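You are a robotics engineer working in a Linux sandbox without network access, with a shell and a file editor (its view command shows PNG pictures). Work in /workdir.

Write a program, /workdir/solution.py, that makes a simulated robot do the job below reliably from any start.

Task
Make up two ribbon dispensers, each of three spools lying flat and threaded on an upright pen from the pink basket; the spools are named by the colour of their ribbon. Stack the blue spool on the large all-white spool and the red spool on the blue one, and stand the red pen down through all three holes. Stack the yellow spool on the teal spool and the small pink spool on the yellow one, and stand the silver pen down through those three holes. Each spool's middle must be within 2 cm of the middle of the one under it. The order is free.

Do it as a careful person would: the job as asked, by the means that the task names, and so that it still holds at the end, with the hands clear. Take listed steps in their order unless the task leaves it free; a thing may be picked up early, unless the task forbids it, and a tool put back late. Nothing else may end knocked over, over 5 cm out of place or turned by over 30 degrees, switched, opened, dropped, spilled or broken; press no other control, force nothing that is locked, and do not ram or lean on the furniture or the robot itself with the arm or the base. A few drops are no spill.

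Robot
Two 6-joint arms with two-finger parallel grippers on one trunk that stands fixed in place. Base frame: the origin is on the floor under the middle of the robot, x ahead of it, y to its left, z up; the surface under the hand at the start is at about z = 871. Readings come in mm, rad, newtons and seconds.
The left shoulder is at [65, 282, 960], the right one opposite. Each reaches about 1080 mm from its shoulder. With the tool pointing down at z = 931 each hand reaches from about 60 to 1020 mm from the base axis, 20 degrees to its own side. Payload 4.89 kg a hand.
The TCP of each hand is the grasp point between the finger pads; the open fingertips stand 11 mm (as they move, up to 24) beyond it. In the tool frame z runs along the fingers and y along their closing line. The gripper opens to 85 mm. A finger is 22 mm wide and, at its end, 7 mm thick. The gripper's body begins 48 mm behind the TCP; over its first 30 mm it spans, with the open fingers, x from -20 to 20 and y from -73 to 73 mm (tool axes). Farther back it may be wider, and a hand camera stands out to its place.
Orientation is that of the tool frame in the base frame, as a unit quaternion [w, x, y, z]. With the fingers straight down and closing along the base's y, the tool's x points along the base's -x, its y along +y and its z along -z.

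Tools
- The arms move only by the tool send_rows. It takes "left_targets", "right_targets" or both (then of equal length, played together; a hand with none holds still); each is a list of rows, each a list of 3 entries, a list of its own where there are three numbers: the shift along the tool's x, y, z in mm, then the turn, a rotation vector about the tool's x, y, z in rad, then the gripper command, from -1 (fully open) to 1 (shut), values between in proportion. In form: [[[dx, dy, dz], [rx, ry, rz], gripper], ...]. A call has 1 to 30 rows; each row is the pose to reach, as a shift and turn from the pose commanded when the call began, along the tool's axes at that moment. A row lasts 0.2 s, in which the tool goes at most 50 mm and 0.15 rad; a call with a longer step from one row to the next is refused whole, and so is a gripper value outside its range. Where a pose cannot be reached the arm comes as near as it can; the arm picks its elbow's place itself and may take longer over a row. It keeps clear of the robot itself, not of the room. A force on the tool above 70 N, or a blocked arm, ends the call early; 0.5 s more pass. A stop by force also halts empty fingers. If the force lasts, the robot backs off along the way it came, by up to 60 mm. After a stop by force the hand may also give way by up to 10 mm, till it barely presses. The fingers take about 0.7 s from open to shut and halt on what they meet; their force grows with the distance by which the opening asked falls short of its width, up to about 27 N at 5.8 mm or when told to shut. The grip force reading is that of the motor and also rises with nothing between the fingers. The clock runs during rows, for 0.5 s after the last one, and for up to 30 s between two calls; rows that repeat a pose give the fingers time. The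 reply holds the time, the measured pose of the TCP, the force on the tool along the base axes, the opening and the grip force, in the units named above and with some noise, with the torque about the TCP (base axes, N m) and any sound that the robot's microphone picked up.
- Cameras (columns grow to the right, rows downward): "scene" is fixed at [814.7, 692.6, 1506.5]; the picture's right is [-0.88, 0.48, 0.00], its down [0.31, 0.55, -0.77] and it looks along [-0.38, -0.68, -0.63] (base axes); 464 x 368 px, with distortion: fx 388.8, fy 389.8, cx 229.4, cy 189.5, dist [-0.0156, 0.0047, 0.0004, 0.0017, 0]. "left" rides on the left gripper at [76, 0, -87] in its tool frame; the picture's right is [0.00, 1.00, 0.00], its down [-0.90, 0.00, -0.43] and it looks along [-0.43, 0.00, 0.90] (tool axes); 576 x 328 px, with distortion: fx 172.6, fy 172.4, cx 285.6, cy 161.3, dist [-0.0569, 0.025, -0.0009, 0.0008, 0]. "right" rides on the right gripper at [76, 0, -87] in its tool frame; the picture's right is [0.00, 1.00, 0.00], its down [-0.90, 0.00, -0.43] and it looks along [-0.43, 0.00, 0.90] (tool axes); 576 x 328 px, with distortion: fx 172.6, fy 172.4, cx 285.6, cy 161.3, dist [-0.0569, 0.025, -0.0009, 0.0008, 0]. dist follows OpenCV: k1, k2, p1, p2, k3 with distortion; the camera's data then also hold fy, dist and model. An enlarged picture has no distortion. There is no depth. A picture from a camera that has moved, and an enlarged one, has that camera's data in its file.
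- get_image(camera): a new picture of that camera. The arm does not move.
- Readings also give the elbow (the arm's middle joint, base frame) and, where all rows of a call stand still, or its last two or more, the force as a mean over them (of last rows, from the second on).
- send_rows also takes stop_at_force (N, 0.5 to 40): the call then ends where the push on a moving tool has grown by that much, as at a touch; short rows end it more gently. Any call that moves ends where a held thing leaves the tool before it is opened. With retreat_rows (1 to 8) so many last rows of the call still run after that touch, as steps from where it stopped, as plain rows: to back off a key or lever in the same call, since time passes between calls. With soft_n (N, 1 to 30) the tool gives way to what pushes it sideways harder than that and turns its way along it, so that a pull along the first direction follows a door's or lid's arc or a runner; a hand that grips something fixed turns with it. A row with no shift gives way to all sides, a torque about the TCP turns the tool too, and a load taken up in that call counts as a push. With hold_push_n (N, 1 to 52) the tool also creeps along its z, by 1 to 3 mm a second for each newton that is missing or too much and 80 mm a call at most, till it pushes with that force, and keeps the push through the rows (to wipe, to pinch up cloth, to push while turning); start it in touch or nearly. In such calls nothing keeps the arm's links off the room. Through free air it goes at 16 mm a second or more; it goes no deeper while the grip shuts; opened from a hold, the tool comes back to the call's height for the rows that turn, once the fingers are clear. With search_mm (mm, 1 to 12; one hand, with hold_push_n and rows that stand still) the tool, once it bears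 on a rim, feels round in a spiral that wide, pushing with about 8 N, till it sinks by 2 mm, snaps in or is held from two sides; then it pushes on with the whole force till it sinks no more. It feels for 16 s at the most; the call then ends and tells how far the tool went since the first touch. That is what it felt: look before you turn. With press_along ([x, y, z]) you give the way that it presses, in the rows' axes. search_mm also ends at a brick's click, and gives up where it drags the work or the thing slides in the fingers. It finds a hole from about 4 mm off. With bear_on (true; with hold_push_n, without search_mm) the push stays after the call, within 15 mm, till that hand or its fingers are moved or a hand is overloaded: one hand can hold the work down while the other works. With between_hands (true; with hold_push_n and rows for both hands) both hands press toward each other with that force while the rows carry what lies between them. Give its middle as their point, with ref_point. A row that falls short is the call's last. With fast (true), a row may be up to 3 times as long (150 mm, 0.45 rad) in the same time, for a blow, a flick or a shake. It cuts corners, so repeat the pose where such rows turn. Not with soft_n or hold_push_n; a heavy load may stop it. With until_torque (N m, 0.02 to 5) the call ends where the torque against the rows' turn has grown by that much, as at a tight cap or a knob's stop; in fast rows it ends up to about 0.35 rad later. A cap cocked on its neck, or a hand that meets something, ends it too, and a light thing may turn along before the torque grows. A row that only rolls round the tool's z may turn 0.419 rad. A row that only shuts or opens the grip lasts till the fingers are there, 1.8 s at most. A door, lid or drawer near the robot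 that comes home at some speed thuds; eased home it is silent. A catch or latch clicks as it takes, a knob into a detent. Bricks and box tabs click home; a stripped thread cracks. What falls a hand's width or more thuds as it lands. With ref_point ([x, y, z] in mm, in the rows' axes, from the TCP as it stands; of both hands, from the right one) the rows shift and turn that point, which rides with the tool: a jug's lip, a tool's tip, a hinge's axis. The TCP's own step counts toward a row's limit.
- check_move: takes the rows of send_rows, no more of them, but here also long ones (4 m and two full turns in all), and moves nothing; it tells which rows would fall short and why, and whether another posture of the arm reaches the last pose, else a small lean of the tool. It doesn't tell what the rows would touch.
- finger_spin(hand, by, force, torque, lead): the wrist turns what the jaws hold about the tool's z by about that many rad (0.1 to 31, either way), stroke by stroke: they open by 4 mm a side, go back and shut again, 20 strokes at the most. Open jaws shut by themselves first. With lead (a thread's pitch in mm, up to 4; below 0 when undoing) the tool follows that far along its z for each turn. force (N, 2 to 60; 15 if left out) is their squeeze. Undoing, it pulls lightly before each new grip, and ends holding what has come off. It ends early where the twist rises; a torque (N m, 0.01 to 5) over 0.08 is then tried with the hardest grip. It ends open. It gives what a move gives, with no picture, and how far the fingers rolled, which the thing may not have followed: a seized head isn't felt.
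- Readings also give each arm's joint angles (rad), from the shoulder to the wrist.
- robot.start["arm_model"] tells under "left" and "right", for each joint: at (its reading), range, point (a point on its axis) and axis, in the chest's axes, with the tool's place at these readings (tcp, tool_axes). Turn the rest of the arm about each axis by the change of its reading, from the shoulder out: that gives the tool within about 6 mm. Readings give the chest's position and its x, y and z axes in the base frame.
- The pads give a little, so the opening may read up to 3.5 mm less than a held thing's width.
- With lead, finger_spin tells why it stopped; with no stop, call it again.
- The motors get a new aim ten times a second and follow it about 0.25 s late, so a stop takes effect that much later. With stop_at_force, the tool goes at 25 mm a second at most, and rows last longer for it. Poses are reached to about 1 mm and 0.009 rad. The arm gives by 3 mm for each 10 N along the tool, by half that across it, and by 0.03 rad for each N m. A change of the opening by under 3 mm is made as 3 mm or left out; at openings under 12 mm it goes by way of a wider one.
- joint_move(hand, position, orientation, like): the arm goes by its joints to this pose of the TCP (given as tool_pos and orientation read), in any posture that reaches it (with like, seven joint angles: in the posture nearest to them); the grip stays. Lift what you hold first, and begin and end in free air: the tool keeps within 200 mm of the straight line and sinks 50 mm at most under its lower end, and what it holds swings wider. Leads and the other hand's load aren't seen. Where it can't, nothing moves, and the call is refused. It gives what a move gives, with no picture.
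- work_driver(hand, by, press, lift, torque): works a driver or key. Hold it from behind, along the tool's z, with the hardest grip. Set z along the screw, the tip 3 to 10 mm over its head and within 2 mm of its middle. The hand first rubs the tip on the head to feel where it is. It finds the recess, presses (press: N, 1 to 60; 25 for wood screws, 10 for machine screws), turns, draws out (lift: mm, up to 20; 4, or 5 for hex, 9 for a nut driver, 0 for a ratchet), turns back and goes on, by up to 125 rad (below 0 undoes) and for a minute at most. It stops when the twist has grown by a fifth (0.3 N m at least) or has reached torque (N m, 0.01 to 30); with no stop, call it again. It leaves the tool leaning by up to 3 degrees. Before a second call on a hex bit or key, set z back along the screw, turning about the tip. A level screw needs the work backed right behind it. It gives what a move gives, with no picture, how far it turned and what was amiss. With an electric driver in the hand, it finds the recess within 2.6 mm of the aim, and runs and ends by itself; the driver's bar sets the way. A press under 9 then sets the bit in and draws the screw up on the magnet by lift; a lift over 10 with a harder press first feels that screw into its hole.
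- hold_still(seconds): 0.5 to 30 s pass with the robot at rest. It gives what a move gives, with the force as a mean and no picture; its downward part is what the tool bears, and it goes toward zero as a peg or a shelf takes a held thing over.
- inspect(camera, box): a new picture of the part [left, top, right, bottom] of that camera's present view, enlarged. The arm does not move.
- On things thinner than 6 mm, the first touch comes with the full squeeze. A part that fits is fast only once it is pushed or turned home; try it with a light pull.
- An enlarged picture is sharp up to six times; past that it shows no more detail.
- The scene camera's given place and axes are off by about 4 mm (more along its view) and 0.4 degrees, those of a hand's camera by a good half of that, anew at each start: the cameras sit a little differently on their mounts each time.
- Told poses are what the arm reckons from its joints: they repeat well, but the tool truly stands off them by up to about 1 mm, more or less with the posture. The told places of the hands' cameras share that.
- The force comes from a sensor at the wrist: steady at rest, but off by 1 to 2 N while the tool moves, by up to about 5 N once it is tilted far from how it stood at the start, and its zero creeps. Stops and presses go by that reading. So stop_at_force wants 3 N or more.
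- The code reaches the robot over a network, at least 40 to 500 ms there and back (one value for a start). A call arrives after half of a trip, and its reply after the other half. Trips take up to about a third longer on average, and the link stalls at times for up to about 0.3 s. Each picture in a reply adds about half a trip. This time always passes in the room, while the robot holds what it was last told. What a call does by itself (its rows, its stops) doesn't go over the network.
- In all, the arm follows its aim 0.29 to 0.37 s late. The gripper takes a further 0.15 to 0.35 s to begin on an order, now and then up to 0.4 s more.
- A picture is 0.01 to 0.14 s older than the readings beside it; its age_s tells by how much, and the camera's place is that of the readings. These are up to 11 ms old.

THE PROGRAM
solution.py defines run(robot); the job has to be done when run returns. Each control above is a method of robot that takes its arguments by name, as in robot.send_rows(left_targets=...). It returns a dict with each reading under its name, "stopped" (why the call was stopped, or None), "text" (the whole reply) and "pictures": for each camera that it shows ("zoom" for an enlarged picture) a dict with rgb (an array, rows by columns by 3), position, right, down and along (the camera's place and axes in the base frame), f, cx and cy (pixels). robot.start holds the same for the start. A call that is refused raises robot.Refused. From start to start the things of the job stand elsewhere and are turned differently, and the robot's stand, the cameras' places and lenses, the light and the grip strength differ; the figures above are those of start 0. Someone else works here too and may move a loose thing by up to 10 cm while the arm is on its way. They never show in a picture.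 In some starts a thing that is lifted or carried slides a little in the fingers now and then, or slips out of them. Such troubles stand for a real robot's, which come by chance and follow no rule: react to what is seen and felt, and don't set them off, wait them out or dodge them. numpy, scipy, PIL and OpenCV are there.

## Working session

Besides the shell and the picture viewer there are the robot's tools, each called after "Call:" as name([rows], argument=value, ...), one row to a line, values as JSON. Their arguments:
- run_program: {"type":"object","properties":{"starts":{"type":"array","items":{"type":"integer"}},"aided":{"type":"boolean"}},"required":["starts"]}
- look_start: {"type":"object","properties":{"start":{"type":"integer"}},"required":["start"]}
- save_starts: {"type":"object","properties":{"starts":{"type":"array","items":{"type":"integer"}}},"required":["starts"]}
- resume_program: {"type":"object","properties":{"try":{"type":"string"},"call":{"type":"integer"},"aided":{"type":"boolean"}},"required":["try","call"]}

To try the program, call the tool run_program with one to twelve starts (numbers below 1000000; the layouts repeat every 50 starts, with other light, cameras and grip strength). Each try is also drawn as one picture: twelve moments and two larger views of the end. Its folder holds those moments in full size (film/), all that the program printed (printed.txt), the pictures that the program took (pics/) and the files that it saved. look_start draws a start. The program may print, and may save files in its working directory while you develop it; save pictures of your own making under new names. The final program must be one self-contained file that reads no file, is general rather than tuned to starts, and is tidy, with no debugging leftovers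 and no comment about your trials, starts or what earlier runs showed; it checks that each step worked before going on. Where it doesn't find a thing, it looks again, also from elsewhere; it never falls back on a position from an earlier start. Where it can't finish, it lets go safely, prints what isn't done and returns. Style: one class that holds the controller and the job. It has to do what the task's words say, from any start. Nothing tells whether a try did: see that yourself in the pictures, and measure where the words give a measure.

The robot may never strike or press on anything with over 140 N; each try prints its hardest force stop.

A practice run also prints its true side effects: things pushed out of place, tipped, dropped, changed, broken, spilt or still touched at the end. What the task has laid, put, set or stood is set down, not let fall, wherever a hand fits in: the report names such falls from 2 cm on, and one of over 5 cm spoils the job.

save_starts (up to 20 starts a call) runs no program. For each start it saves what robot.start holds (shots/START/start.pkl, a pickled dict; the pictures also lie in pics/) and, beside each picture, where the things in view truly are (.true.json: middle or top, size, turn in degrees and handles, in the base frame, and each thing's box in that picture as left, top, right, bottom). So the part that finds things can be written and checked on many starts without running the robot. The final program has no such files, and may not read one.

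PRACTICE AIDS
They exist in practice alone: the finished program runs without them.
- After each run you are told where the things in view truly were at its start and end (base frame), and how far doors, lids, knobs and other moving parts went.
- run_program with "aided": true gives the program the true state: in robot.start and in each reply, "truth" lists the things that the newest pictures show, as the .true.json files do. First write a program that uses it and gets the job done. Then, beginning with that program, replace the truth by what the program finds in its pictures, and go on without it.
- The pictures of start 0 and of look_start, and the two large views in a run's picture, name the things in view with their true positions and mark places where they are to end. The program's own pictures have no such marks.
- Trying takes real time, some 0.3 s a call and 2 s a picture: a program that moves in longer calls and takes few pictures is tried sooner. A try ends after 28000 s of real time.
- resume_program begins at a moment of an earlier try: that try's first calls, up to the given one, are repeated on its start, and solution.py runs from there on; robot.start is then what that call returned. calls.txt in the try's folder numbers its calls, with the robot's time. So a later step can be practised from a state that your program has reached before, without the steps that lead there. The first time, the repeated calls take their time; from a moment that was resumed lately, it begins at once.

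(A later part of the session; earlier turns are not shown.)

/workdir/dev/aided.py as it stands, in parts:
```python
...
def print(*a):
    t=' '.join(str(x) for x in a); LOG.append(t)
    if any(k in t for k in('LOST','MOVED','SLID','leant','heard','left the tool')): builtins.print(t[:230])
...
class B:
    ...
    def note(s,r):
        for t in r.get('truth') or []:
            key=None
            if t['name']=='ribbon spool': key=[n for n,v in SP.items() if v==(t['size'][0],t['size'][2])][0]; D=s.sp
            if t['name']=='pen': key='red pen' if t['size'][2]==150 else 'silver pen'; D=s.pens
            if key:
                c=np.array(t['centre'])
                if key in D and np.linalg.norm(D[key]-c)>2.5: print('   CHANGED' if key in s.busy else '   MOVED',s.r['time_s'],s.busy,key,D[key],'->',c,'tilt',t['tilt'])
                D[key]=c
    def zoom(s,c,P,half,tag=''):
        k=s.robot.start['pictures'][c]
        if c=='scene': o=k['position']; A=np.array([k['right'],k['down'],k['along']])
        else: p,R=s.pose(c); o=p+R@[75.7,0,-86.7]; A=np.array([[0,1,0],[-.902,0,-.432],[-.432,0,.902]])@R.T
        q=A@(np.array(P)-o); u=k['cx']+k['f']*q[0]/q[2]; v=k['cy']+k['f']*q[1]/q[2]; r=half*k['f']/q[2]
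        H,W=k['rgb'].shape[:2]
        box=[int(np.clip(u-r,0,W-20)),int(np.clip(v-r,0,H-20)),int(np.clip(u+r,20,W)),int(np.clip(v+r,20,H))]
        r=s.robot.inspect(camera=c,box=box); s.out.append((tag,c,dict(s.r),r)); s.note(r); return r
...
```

```bash
cd /workdir; cat > dev/data.py <<'E'
import pickle,glob,numpy as np,cv2
np.set_printoptions(precision=2,suppress=True,linewidth=200)
SP={'pink':(48,24),'yellow':(62,20),'teal':(72,45),'white':(76,50),'red':(84,14),'blue':(84,20)}
def load(run):
    out=[]
    for tag,c,st,r in pickle.load(open(f'/workdir/runs/{run}/out.pkl','rb')):
        P=r['pictures']; pic=P.get('zoom') or P[c]; T={}
        for t in r.get('truth') or []:
            if t['name']=='ribbon spool': T[[n for n,v in SP.items() if v==(t['size'][0],t['size'][2])][0]]=t
            elif t['name']=='pen': T['red pen' if t['size'][2]==150 else 'silver pen']=t
            else: T[t['name']]=t
        out.append(dict(tag=tag,cam=c,st=st,pic=pic,zoom='zoom' in P,T=T,run=run))
    return out
def mont(ims,out,cols=3,scale=1,labels=None):
    ims=[cv2.resize(np.ascontiguousarray(m),None,fx=scale,fy=scale,interpolation=cv2.INTER_AREA) for m in ims]
    h=max(m.shape[0] for m in ims); w=max(m.shape[1] for m in ims); M=np.zeros((h*((len(ims)+cols-1)//cols),w*cols,3),np.uint8)
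    for i,m in enumerate(ims):
        if m.ndim==2: m=np.dstack([m]*3)
        M[i//cols*h:i//cols*h+m.shape[0],i%cols*w:i%cols*w+m.shape[1]]=m
        if labels: cv2.putText(M,str(labels[i]),(i%cols*w+2,i//cols*h+12),0,.42,(255,0,255),1)
    cv2.imwrite(out,M[...,::-1])
E
cd dev; python3 - <<'E'
from data import *
D=load('009_start5'); print([(i,d['tag']) for i,d in enumerate(D)])
for d in D[1:3]: print({k:v for k,v in d['pic'].items() if k!='rgb'})
I=[3,4,6,8,11,12,13,14,15,16,18,20,22,24,28]
mont([D[i]['pic']['rgb'] for i in I],'../tmp/a.png',3,1,[D[i]['tag'] for i in I])
E
```

```text
[(0, ''), (1, 'survey'), (2, 'survey'), (3, 'survey'), (4, 'survey'), (5, 'survey'), (6, 'survey'), (7, 'calib'), (8, 'calib'), (9, 'calib'), (10, 'calib'), (11, 'high yellow'), (12, 'pre yellow'), (13, 'held yellow'), (14, 'target teal'), (15, 'carried yellow'), (16, 'placed yellow'), (17, 'high blue'), (18, 'pre blue'), (19, 'held blue'), (20, 'target white'), (21, 'carried blue'), (22, 'placed blue'), (23, 'high pink'), (24, 'pre pink'), (25, 'held pink'), (26, 'target yellow'), (27, 'carried pink'), (28, 'placed pink'), (29, 'high red'), (30, 'pre red'), (31, 'held red'), (32, 'target blue'), (33, 'carried red'), (34, 'placed red'), (35, 'pens'), (36, 'pens'), (37, 'pre pinch'), (38, 'pinch'), (39, ''), (40, 'pinched'), (41, 'released'), (42, 'pens'), (43, 'pens'), (44, ''), (45, 'pre'), (46, 'held'), (47, 'lifted'), (48, 'hover'), (49, 'side'), (50, ''), (51, 'in'), (52, 'done'), (53, 'done'), (54, 'pens'), (55, 'pens'), (56, 'pre pinch'), (57, 'pinch'), (58, ''), (59, 'pinched'), (60, 'released'), (61, 'pens'), (62, 'pens'), (63, ''), (64, 'pre'), (65, 'held'), (66, 'lifted'), (67, 'hover'), (68, 'side'), (69, ''), (70, 'in'), (71, 'done'), (72, 'done'), (73, ''), (74, '')]
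{'position': array([ 554.8,  219.8, 1175.3]), 'right': array([-0.,  1.,  0.]), 'down': array([0.87, 0.  , 0.5 ]), 'along': array([ 0.5 ,  0.  , -0.87]), 'f': 172.6, 'cx': 285.6, 'cy': 161.3, 'fy': 172.4, 'dist': array([-0.06,  0.03, -0.  ,  0.  ,  0.  ]), 'model': 'radial', 'age_s': 0.032}
{'position': array([ 554.8,  219.8, 1175.2]), 'right': array([-0.,  1.,  0.]), 'down': array([0.87, 0.  , 0.5 ]), 'along': array([ 0.5 ,  0.  , -0.87]), 'f': 308.1, 'cx': 289.3, 'cy': 163.3, 'age_s': 0.025}
```

View /workdir/tmp/a.png

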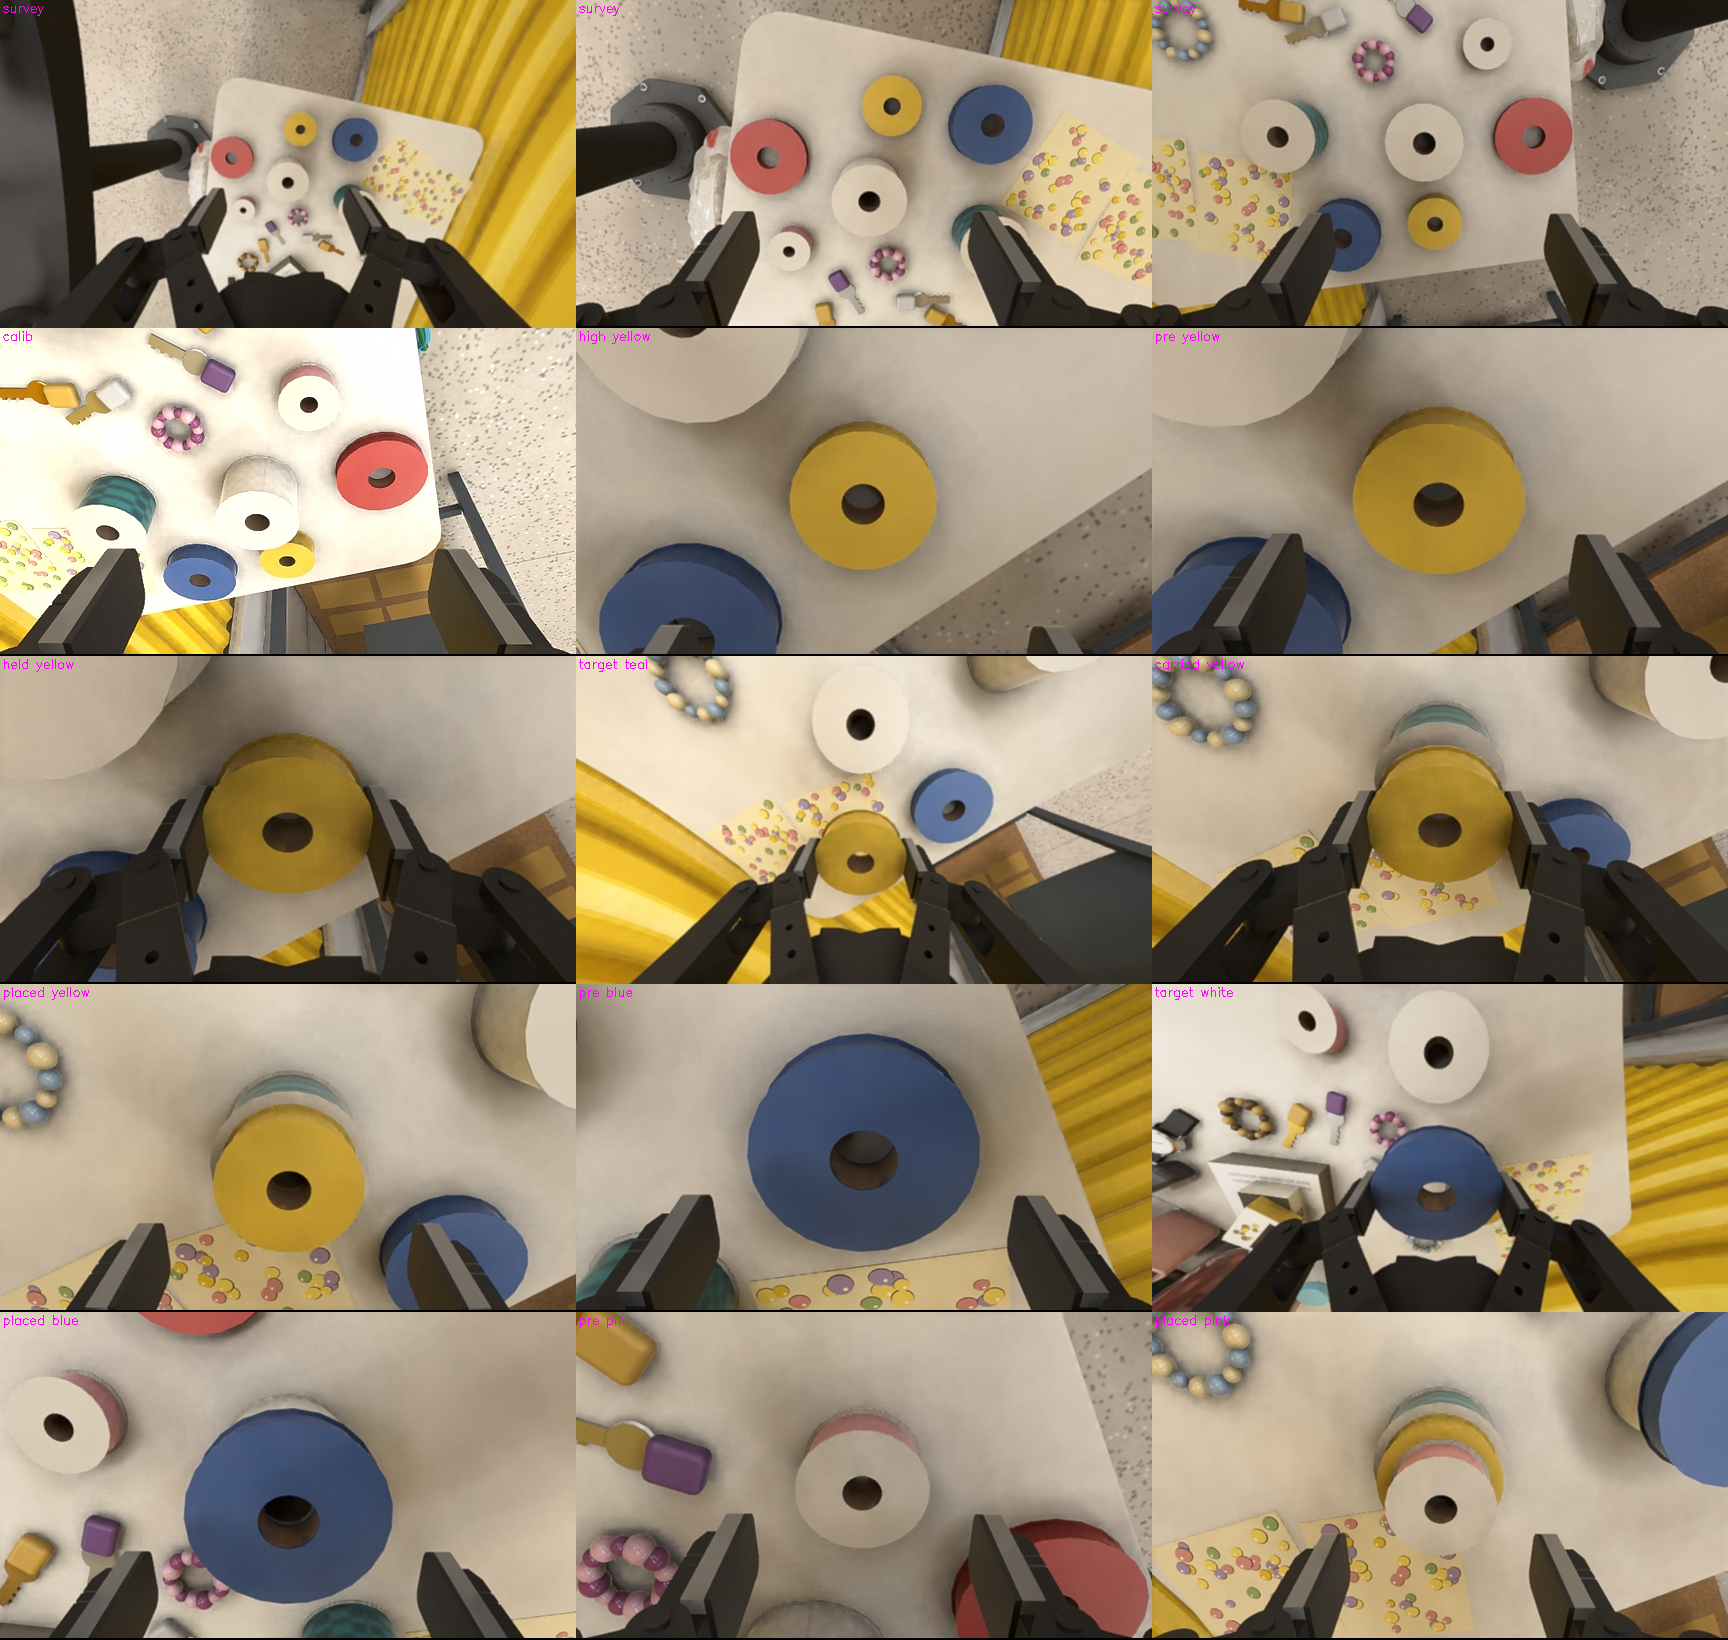

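```bash
cd /workdir/dev; python3 - <<'E'
from data import *
import json
# colour statistics of the top faces and sides
def proj(k,P):
    A=np.array([k['right'],k['down'],k['along']]); q=(P-k['position'])@A.T; x=q[...,:2]/q[...,2:]
    if 'dist' in k: r=(x*x).sum(-1,keepdims=True); x=x*(1+k['dist'][0]*r+k['dist'][1]*r*r)
    return x*k['f']+[k['cx'],k['cy']]
rows={}
an=np.linspace(0,6.28,24)
for s in range(30):
    d=pickle.load(open(f'../shots/{s}/start.pkl','rb'))
    for c in('left','right'):
        k=d['pictures'][c]
        for t in json.load(open(f'../shots/{s}/pics/000_{c}.true.json'))['things']:
            if t['name']!='ribbon spool': continue
            n=[n for n,v in SP.items() if v==(t['size'][0],t['size'][2])][0]; D,H=SP[n]
            uv=proj(k,np.array(t['centre'])+np.c_[np.cos(an)*D*.33,np.sin(an)*D*.33,an*0+H/2])
            if uv[:,1].max()>185 or uv.min()<0 or uv[:,0].max()>575: continue
            rows.setdefault(n,[]).append(np.median(k['rgb'][uv[:,1].astype(int),uv[:,0].astype(int)],0))
for n,v in rows.items():
    v=np.array(v); l=np.log(v+8); a=l[:,0]-l[:,1]; b=l[:,1]-l[:,2]
    print(n,len(v),'rgb',np.percentile(v,[2,50,98],axis=0).round().tolist(),'r-g',np.percentile(a,[0,5,50,95,100]),'g-b',np.percentile(b,[0,5,50,95,100]))
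for s in range(0,30,3):
    d=pickle.load(open(f'../shots/{s}/start.pkl','rb')); print(s,d['left_tool_pos'],d['right_tool_pos'],[(d['pictures'][c]['f'],d['pictures'][c]['cx'],d['pictures'][c]['rgb'].shape) for c in('left','right')])
E
```

```text
white 5 rgb [[196.0, 182.0, 161.0], [203.0, 189.0, 168.0], [209.0, 204.0, 198.0]] r-g [-0.02  0.    0.07  0.09  0.1 ] g-b [0.03 0.04 0.11 0.13 0.13]
red 54 rgb [[127.0, 49.0, 40.0], [163.0, 64.0, 53.0], [194.0, 82.0, 75.0]] r-g [0.67 0.75 0.87 0.94 1.  ] g-b [0.03 0.06 0.13 0.24 0.25]
yellow 12 rgb [[149.0, 117.0, 40.0], [194.0, 157.0, 56.0], [249.0, 214.0, 81.0]] r-g [0.1  0.13 0.2  0.23 0.24] g-b [0.82 0.82 0.94 1.   1.01]
pink 57 rgb [[182.0, 169.0, 154.0], [222.0, 212.0, 190.0], [255.0, 254.0, 241.0]] r-g [-0.02 -0.    0.05  0.11  0.14] g-b [0.01 0.02 0.08 0.13 0.15]
0 [616.1, 307.7, 1140.0] [513.3, -225.8, 1179.1] [(172.6, 285.6, (328, 576, 3)), (172.6, 285.6, (328, 576, 3))]
3 [375.4, 629.8, 1139.6] [452.1, -143.6, 1227.8] [(172.6, 285.6, (328, 576, 3)), (172.6, 285.6, (328, 576, 3))]
6 [509.9, 232.6, 1184.4] [535.4, -165.9, 1186.1] [(172.6, 285.6, (328, 576, 3)), (172.6, 285.6, (328, 576, 3))]
9 [513.1, 328.2, 1187.1] [528.9, -185.5, 1172.5] [(172.6, 285.6, (328, 576, 3)), (172.6, 285.6, (328, 576, 3))]
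12 [523.0, 202.3, 1134.9] [522.9, -202.5, 1137.7] [(172.6, 285.6, (328, 576, 3)), (172.6, 285.6, (328, 576, 3))]
15 [481.4, 287.8, 1234.6] [530.5, -180.6, 1184.9] [(172.6, 285.6, (328, 576, 3)), (172.6, 285.6, (328, 576, 3))]
18 [462.7, 316.6, 1229.2] [527.1, -188.9, 1163.6] [(172.6, 285.6, (328, 576, 3)), (172.6, 285.6, (328, 576, 3))]
21 [482.4, 285.4, 1239.4] [454.7, -134.3, 1184.8] [(172.6, 285.6, (328, 576, 3)), (172.6, 285.6, (328, 576, 3))]
24 [554.7, 391.7, 1154.7] [465.5, -89.4, 1192.5] [(172.6, 285.6, (328, 576, 3)), (172.6, 285.6, (328, 576, 3))]
27 [505.9, 241.3, 1219.0] [593.3, -237.1, 1158.9] [(172.6, 285.6, (328, 576, 3)), (172.6, 285.6, (328, 576, 3))]
```

```bash
cd /workdir && ls && ls dev tmp runs | head -100 && cat dev/data.py && wc -l dev/*.py
```

```text
dev
pics
runs
shots
solution.py
start0
tmp
dev:
aided.py
base.py
clear.py
clear2.py
clear3.py
clear4.py
data.py
e1.py
e2.py
e3.py
geo.py
kin.py
opt1.py
opt2.py
opt3.py
opt4.py
opt5.py

runs:
003_start0
004_start0
005_start0
006_start0
007_start0
008_start1
008_start2
008_start6
008_start8
009_start10
009_start11
009_start12
009_start3
009_start4
009_start5
009_start7
009_start9

tmp:
a.png
b.png
g.py
g2.py
g3.py
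g4.py
m_left.png
m_right.png
m_scene.png
mont.py
r.txt
s.txt
s0.txt
s1.txt
t.py
tab.py
tab.txt
tab2.py
import pickle,glob,numpy as np,cv2
np.set_printoptions(precision=2,suppress=True,linewidth=200)
SP={'pink':(48,24),'yellow':(62,20),'teal':(72,45),'white':(76,50),'red':(84,14),'blue':(84,20)}
def load(run):
    out=[]
    for tag,c,st,r in pickle.load(open(f'/workdir/runs/{run}/out.pkl','rb')):
        P=r['pictures']; pic=P.get('zoom') or P[c]; T={}
        for t in r.get('truth') or []:
            if t['name']=='ribbon spool': T[[n for n,v in SP.items() if v==(t['size'][0],t['size'][2])][0]]=t
            elif t['name']=='pen': T['red pen' if t['size'][2]==150 else 'silver pen']=t
            else: T[t['name']]=t
        out.append(dict(tag=tag,cam=c,st=st,pic=pic,zoom='zoom' in P,T=T,run=run))
    return out
def mont(ims,out,cols=3,scale=1,labels=None):
    ims=[cv2.resize(np.ascontiguousarray(m),None,fx=scale,fy=scale,interpolation=cv2.INTER_AREA) for m in ims]
    h=max(m.shape[0] for m in ims); w=max(m.shape[1] for m in ims); M=np.zeros((h*((len(ims)+cols-1)//cols),w*cols,3),np.uint8)
    for i,m in enumerate(ims):
        if m.ndim==2: m=np.dstack([m]*3)
        M[i//cols*h:i//cols*h+m.shape[0],i%cols*w:i%cols*w+m.shape[1]]=m
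        if labels: cv2.putText(M,str(labels[i]),(i%cols*w+2,i//cols*h+12),0,.42,(255,0,255),1)
    cv2.imwrite(out,M[...,::-1])
  193 dev/aided.py
   50 dev/base.py
   63 dev/clear.py
   29 dev/clear2.py
   21 dev/clear3.py
   30 dev/clear4.py
   21 dev/data.py
   18 dev/e1.py
   20 dev/e2.py
   15 dev/e3.py
   43 dev/geo.py
   28 dev/kin.py
   11 dev/opt1.py
   13 dev/opt2.py
   19 dev/opt3.py
   15 dev/opt4.py
   23 dev/opt5.py
  612 total
```

```bash
cd /workdir && cat dev/aided.py
```

```text
import numpy as np, pickle, time, builtins
LOG=[]
def print(*a):
    t=' '.join(str(x) for x in a); LOG.append(t)
    if any(k in t for k in('LOST','MOVED','SLID','leant','heard','left the tool')): builtins.print(t[:230])
from scipy.spatial.transform import Rotation as Rot
np.set_printoptions(precision=2,suppress=True,linewidth=200)
def rv(v): return Rot.from_rotvec(v).as_matrix()
def rz(a): return Rot.from_euler('z',a,degrees=True).as_matrix()
def ry(a): return Rot.from_euler('y',a,degrees=True).as_matrix()
def rx(a): return Rot.from_euler('x',a,degrees=True).as_matrix()
def down(yaw=0,tilt=0): return rz(yaw)@ry(-tilt)@np.diag([-1,1,-1.])
def ext(w): return 11.3+np.sqrt(57.15**2-(w/2-5.7)**2)-43.7
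def unit(v): return np.array(v)/np.linalg.norm(v)
def dirv(t,a): t,a=np.radians([t,a]); return np.array([np.sin(t)*np.cos(a),np.sin(t)*np.sin(a),np.cos(t)])
def swing(a,b):
    c=np.cross(a,b); n=np.linalg.norm(c)
    return np.eye(3) if n<1e-9 else rv(c/n*np.arctan2(n,a@b))
Z=np.array([0,0,1.])
SP={'pink':(48,24),'yellow':(62,20),'teal':(72,45),'white':(76,50),'red':(84,14),'blue':(84,20)}
L,R_='left','right'
class B:
    def __init__(s,robot):
        s.robot=robot; s.r=robot.start; s.g={'left':-1,'right':-1}; s.out=[]; s.aim={h:s.pose(h) for h in s.g}; s.sp={}; s.busy=(); s.pens={}
    def pose(s,h):
        q=s.r[h+'_orientation']
        return np.array(s.r[h+'_tool_pos'],float),Rot.from_quat([q[1],q[2],q[3],q[0]]).as_matrix()
    def go(s,h,*st,pace=40,**k):
        p0,R0=s.aim[h]; path=[]
        for p,R in st:
            p=p0 if p is None else np.array(p,float); R=R0 if R is None else R
            w=Rot.from_matrix(R0.T@R).as_rotvec(); n=int(max(np.linalg.norm(p-p0)/pace,np.linalg.norm(w)/min(.14,pace/200)))+1
            path+=[(p0+(p-p0)*(i+1)/n,R0@rv(w*(i+1)/n)) for i in range(n)]; p0,R0=p,R
        if not k: path+=[path[-1]]*2
        while path:
            part,path=path[:30],path[30:]; p0,R0=s.aim[h]
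            rows=[[list(R0.T@(p-p0)),list(Rot.from_matrix(R0.T@R).as_rotvec()),s.g[h]] for p,R in part]
            s.r=r=s.robot.send_rows(**{h+'_targets':rows},**k)
            p,R=s.pose(h); e=p-part[-1][0]; ew=Rot.from_matrix(R@part[-1][1].T).as_rotvec()*1000
            extra=[l for l in r['text'].split('\n') if not l.startswith(('left','right','chest','time_s','stopped'))]
            print(f"{r['time_s']:.1f}",h,p,'e',e,ew.round(),'F',r[h+'_ft_force'],'w',r[h+'_grip_width'],r[h+'_gripper_force'],(r['stopped'] or '')[:150],extra or '')
            if r['stopped'] or np.linalg.norm(e)>4:
                s.aim[h]=(p,R); return r['stopped'] or 'short'
            s.aim[h]=part[-1]
    def up(s,h,dz,**k): return s.go(h,(s.aim[h][0]+[0,0,dz],None),**k)
    def grip(s,h,w):
        s.g[h]=float(np.clip(1-2*w/85,-1,1))
        s.r=r=s.robot.send_rows(**{h+'_targets':[[[0,0,0],[0,0,0],s.g[h]]]})
        print(f"{r['time_s']:.1f}",h,'grip',w,'->',r[h+'_grip_width'],r[h+'_gripper_force'],'F',r[h+'_ft_force'],r['stopped'] or '')
        return r[h+'_grip_width']
    def pic(s,c,tag=''):
        r=s.robot.get_image(camera=c); s.out.append((tag,c,dict(s.r),r)); s.note(r); return r
    def note(s,r):
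        for t in r.get('truth') or []:
            key=None
            if t['name']=='ribbon spool': key=[n for n,v in SP.items() if v==(t['size'][0],t['size'][2])][0]; D=s.sp
            if t['name']=='pen': key='red pen' if t['size'][2]==150 else 'silver pen'; D=s.pens
            if key:
                c=np.array(t['centre'])
                if key in D and np.linalg.norm(D[key]-c)>2.5: print('   CHANGED' if key in s.busy else '   MOVED',s.r['time_s'],s.busy,key,D[key],'->',c,'tilt',t['tilt'])
                D[key]=c
    def zoom(s,c,P,half,tag=''):
        k=s.robot.start['pictures'][c]
        if c=='scene': o=k['position']; A=np.array([k['right'],k['down'],k['along']])
        else: p,R=s.pose(c); o=p+R@[75.7,0,-86.7]; A=np.array([[0,1,0],[-.902,0,-.432],[-.432,0,.902]])@R.T
        q=A@(np.array(P)-o); u=k['cx']+k['f']*q[0]/q[2]; v=k['cy']+k['f']*q[1]/q[2]; r=half*k['f']/q[2]
        H,W=k['rgb'].shape[:2]
        box=[int(np.clip(u-r,0,W-20)),int(np.clip(v-r,0,H-20)),int(np.clip(u+r,20,W)),int(np.clip(v+r,20,H))]
        r=s.robot.inspect(camera=c,box=box); s.out.append((tag,c,dict(s.r),r)); s.note(r); return r
    def yaw_for(s,name,at,tipz):
        best=[]
        for yaw in range(-90,91,10):
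            w=min(85,SP[name][0]+16); h=w/2; pts=[]
            for sg in(1,-1):
                for x in(-11,11): pts+=[(x,sg*(h+12),0),(x*1.5,sg*(h+37),40),(x*1.7,sg*75,70)]
            pts+=[(x,y,93) for x in(-53,70,100) for y in(-15,15)]
            P=np.array(pts,float); P[:,2]*=-1; P=P@down(yaw).T+[at[0],at[1],tipz]; cl=25
            for n,c in list(s.sp.items())+[('ring',np.array([669,101,877])+s.off)]:
                D,H=SP.get(n,(54,16))
                if np.linalg.norm(c[:2]-at[:2])<15: continue
                cl=min(cl,np.maximum(np.linalg.norm(P[:,:2]-c[:2],axis=1)-D/2,P[:,2]-c[2]-H/2).min())
            best.append((cl-abs(yaw)*.01,yaw))
        print('yaw',max(best)); return max(best)[1]
    def stack(s,name,on):
        D,H=SP[name]
        for attempt in range(4):
            c=s.sp[name]; yaw=s.yaw_for(name,c,873); R=down(yaw); w=min(85,D+16)
            s.g[L]=1-2*w/85
            s.busy=('to',name+'?')
            s.go(L,([*s.aim[L][0][:2],1010],None),([*c[:2],1010],R)); s.zoom(L,c,70,'high '+name)
            if np.linalg.norm(s.sp[name]-c)>2.5: continue
            s.go(L,([*c[:2],c[2]+H/2+45],R)); s.zoom(L,c,60,'pre '+name)
            if np.linalg.norm(s.sp[name]-c)>2.5: continue
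            s.busy=(name,)
            foot=c[2]-H/2; z=foot+2.5+ext(D)
            if D>80:
                y=R[:,1]; A=np.array([0,42.6,ext(85)]); Rt=R@rx(8)
                tip=np.array([*c[:2],foot+H-10])+y*45.5
                s.go(L,(tip+Z*20-Rt@A,Rt))
                stop=s.go(L,(tip-Rt@A,Rt),(tip-y*5-Rt@A,Rt),(tip-y*6.5-R@A,R),(np.r_[(tip-y*6.5-R@A)[:2],z],R),stop_at_force=5,pace=5)
            else:
                s.go(L,([*c[:2],foot+H+5+ext(w)],R)); stop=s.go(L,([*c[:2],z],R),stop_at_force=5)
            if stop: s.up(L,60); s.pic(L); continue
            if s.grip(L,0)<D*.9: s.grip(L,w); s.up(L,60); s.pic(L); continue
            s.zoom(L,c,60,'held '+name); rel=s.sp[name]-s.aim[L][0]
            t=s.sp[on]; top=t[2]+SP[on][1]/2
            zc=max([top]+[v[2]+SP[n][1]/2 for n,v in s.sp.items()])+12+z-foot
            stop=s.go(L,([*s.aim[L][0][:2],zc],None),pace=25) or s.go(L,([*(t-rel-R[:,0]*85)[:2],zc+15],None),pace=25)
            s.pic(L,'target '+on); t=s.sp[on]
            stop=stop or s.go(L,([*(t-rel)[:2],zc],None),pace=25)
            s.zoom(L,s.aim[L][0]+rel,70,'carried '+name); dr=s.sp[name]-s.aim[L][0]-rel; print('SLID' if np.linalg.norm(dr)>2.2 else 'rel',name,dr)
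            if s.r['left_grip_width']<D*.9 or stop: print('LOST',name); s.pic('scene'); s.grip(L,w); s.go(L,([*s.aim[L][0][:2],1030],None)); s.pic(L,'lost'); continue
            rel=s.sp[name]-s.aim[L][0]; t=s.sp[on]
            s.go(L,([*(t-rel)[:2],zc],None),([*(t-rel)[:2],top+H/2-rel[2]+6],None),pace=20)
            s.up(L,-12,stop_at_force=4); s.grip(L,w); s.up(L,50,pace=15); s.zoom(L,s.sp[on],80,'placed '+name)
            e=s.sp[name]-s.sp[on]; print('placed',name,e)
            if np.linalg.norm(e[:2])<4: return True
    def relean(s,name):
        s.busy=('red pen','silver pen')
        off=s.off
        if name=='red pen': c,d,Ln,cell=np.array([682,-282,947.])+off,dirv(20,3),150,np.array([664,-290,902.])+off
        else: c,d,Ln,cell=np.array([681,-346,952.])+off,dirv(28,-53.7),170,np.array([663,-323,902.])+off
        s.look_pens(cell)
        if np.linalg.norm(s.pens[name]-c)>4: print('PEN MOVED',name,s.pens[name],c); return cell
        top=c+d*Ln/2
        if name=='red pen':
            w=22; R=swing(Z,d)@down(-2,21); n=unit(R[:,2]-d*(R[:,2]@d)); p=top-d*17+n*5-R@[-11,0,ext(9)]
        else:
            w=50; R=down(-103,13)@rx(13); y=R[:,1]; g=top-d*14; p=g+y*(max(0,(top-g)@y)+9.5-w/2)-R[:,2]*(ext(w)-2)
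        s.g[R_]=1-2*w/85
        s.go(R_,(p+[-20,70,70],R),(p-R[:,2]*40,R)); s.zoom(R_,top,70,'pre pinch')
        s.go(R_,(p,R),stop_at_force=4); s.zoom(R_,top,50,'pinch'); s.zoom('scene',top,150)
        if name!='red pen':
            g2=g-y*((g-p)@y); g2[1]+=3; d=unit(g2-cell)
        s.grip(R_,0); s.zoom(R_,top,50,'pinched'); p,R=s.aim[R_]; d1=dirv(17,100 if name!='red pen' else 82); path=[]
        for f in (.12,.25,.5,.75,1):
            Q=swing(d,unit(d+(d1-d)*f)); path.append((cell+Z*(2+12*min(1,f*8,(1-f)*4))+Q@(p-cell),Q@R))
        s.go(R_,*path,pace=10); s.grip(R_,25); p,R=s.aim[R_]; s.go(R_,(p-R[:,2]*40,R)); s.pic(R_,'released')
        s.look_pens(cell)
        s.go(R_,(np.array([430,-290,1230])+off*[1,1,0],down(-10,10))); s.zoom('scene',top,150)
        return cell
    def view(s,h,P,az,el,dist):
        a=dirv(90+el,az); R=down(az,90-el-25.6); return np.array(P)-a*dist-R@[75.7,0,-86.7],R
    def look_pens(s,cell):
        P=np.array([670,-305,960])+s.off
        for az,el in ((-35,58),(-85,58)):
            s.go(R_,s.view(R_,P,az,el,290)); s.zoom(R_,P,130,'pens')
    def pen(s,name,cell,on):
        Ln=150 if name=='red pen' else 170
        c=s.pens[name]; d=unit(c-cell); lean=np.degrees(np.arcsin(d@dirv(90,130))); gam=np.clip(60-lean,30,48); print('pen',c,d,gam)
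        R=swing(Z,d)@down(-50,gam); g=c+d*(Ln/2-24); p=g-R[:,2]*(ext(9)-13)
        s.g[L]=1-2*35/85
        s.go(L,([*s.aim[L][0][:2],1120],None),(p-R[:,2]*90+Z*30,R),(p-R[:,2]*50,R)); s.zoom(L,c,90,'pre')
        s.go(L,(p,R),stop_at_force=5); s.grip(L,0); s.zoom(L,c,90,'held')
        Q=swing(d,dirv(8,130)); p=cell+Z*3+Q@(p-cell); R=Q@R; Rg=swing(dirv(8,130),Z)@R
        stop=s.go(L,(p,R),(p+Z*85,R),pace=15)
        s.zoom(L,cell+Z*140,100,'lifted'); rel0=R.T@(s.pens[name]-s.aim[L][0]); print('rel',rel0)
        t=s.sp[on]; yaw=np.degrees(np.arctan2(t[1]-420,t[0]-60)); R2=down(yaw,gam); rel=R2@rel0
        top=t[2]+SP[on][1]/2; hov=np.array([*t[:2],top+14+Ln/2])-rel
        stop=stop or s.go(L,([hov[0]-20,hov[1]-110,hov[2]+5],R2),(hov,R2),pace=25)
        s.zoom(L,[*t[:2],top+40],80,'hover')
        P=np.array([*t[:2],top+50]); az=max(yaw+70,np.degrees(np.arctan2(t[1]+420,t[0]-60))+15); R3=down(az,50); p3=P-R3[:,2]*290-R3@[75.7,0,-86.7]
        s.go(R_,([540,-200,1210],down(az/2,20)),(p3,R3)); s.zoom(R_,P,95,'side'); s.zoom('scene',P,150)
        if stop or s.r['left_grip_width']<5:
            print('LOST',name,s.pens[name]); s.go(R_,([540,-200,1210],down(az/2,20)),([430,-290,1230],down(-10,10))); s.grip(L,85); P=s.pens[name]
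            for yaw in (-70,0,50):
                s.go(L,([*s.aim[L][0][:2],1130],None),s.view(L,P,yaw,72,300)); s.pic(L,'lying'); s.zoom(L,P,110,'lying')
            s.go(L,([560,330,1150],down(0))); return
        dr=R2.T@(s.pens[name]-s.aim[L][0])-rel0; print('SLID' if np.linalg.norm(dr)>2.5 else 'rel',name,dr)
        e=t-s.pens[name]; s.go(L,(hov+[e[0],e[1],0],R2))
        s.up(L,-(top+18-871),stop_at_force=4); s.zoom(L,[*t[:2],top+20],80,'in')
        s.grip(L,35); p,R=s.aim[L]; s.go(L,(p-R[:,2]*60,R),pace=15); s.zoom(L,P,90,'done'); s.zoom(R_,P,95,'done'); s.up(L,70); print('pen end',s.pens[name],t)
        s.go(R_,([540,-200,1210],down(az/2,20)))
def run(robot):
    s=B(robot)
    try: job(s,robot)
    finally: pickle.dump(s.out,open('out.pkl','wb')); open('log.txt','w').write('\n'.join(LOG))
def job(s,robot):
    pass; s.note(robot.start)
    s.pic(R_)
    P=np.array([720,220,890])
    for az,el,dist in ((0,60,330),(-80,78,330),(80,78,330)):
        s.go(L,s.view(L,P,az,el,dist)); s.pic(L,'survey'); s.zoom(L,P,170,'survey')
    s.go(L,([560,400,1180],down(0))); P=np.array([700,190,890])
    for az,el,dist in ((70,48,380),(25,62,340)):
        s.go(R_,s.view(R_,P,az,el,dist)); s.pic(R_,'calib'); s.zoom(R_,P,150,'calib')
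    s.go(R_,([500,-230,1200],down(0)))
    s.off=s.pens['red pen']-[682,-282,947]
    for a,b in(('yellow','teal'),('blue','white'),('pink','yellow'),('red','blue')): s.stack(a,b)
    s.go(L,([*s.aim[L][0][:2],1120],None),([560,330,1150],down(0)))
    for name,on in(('silver pen','pink'),('red pen','red')):
        s.pen(name,s.relean(name),on)
    s.pic('scene'); s.pic(L)
```

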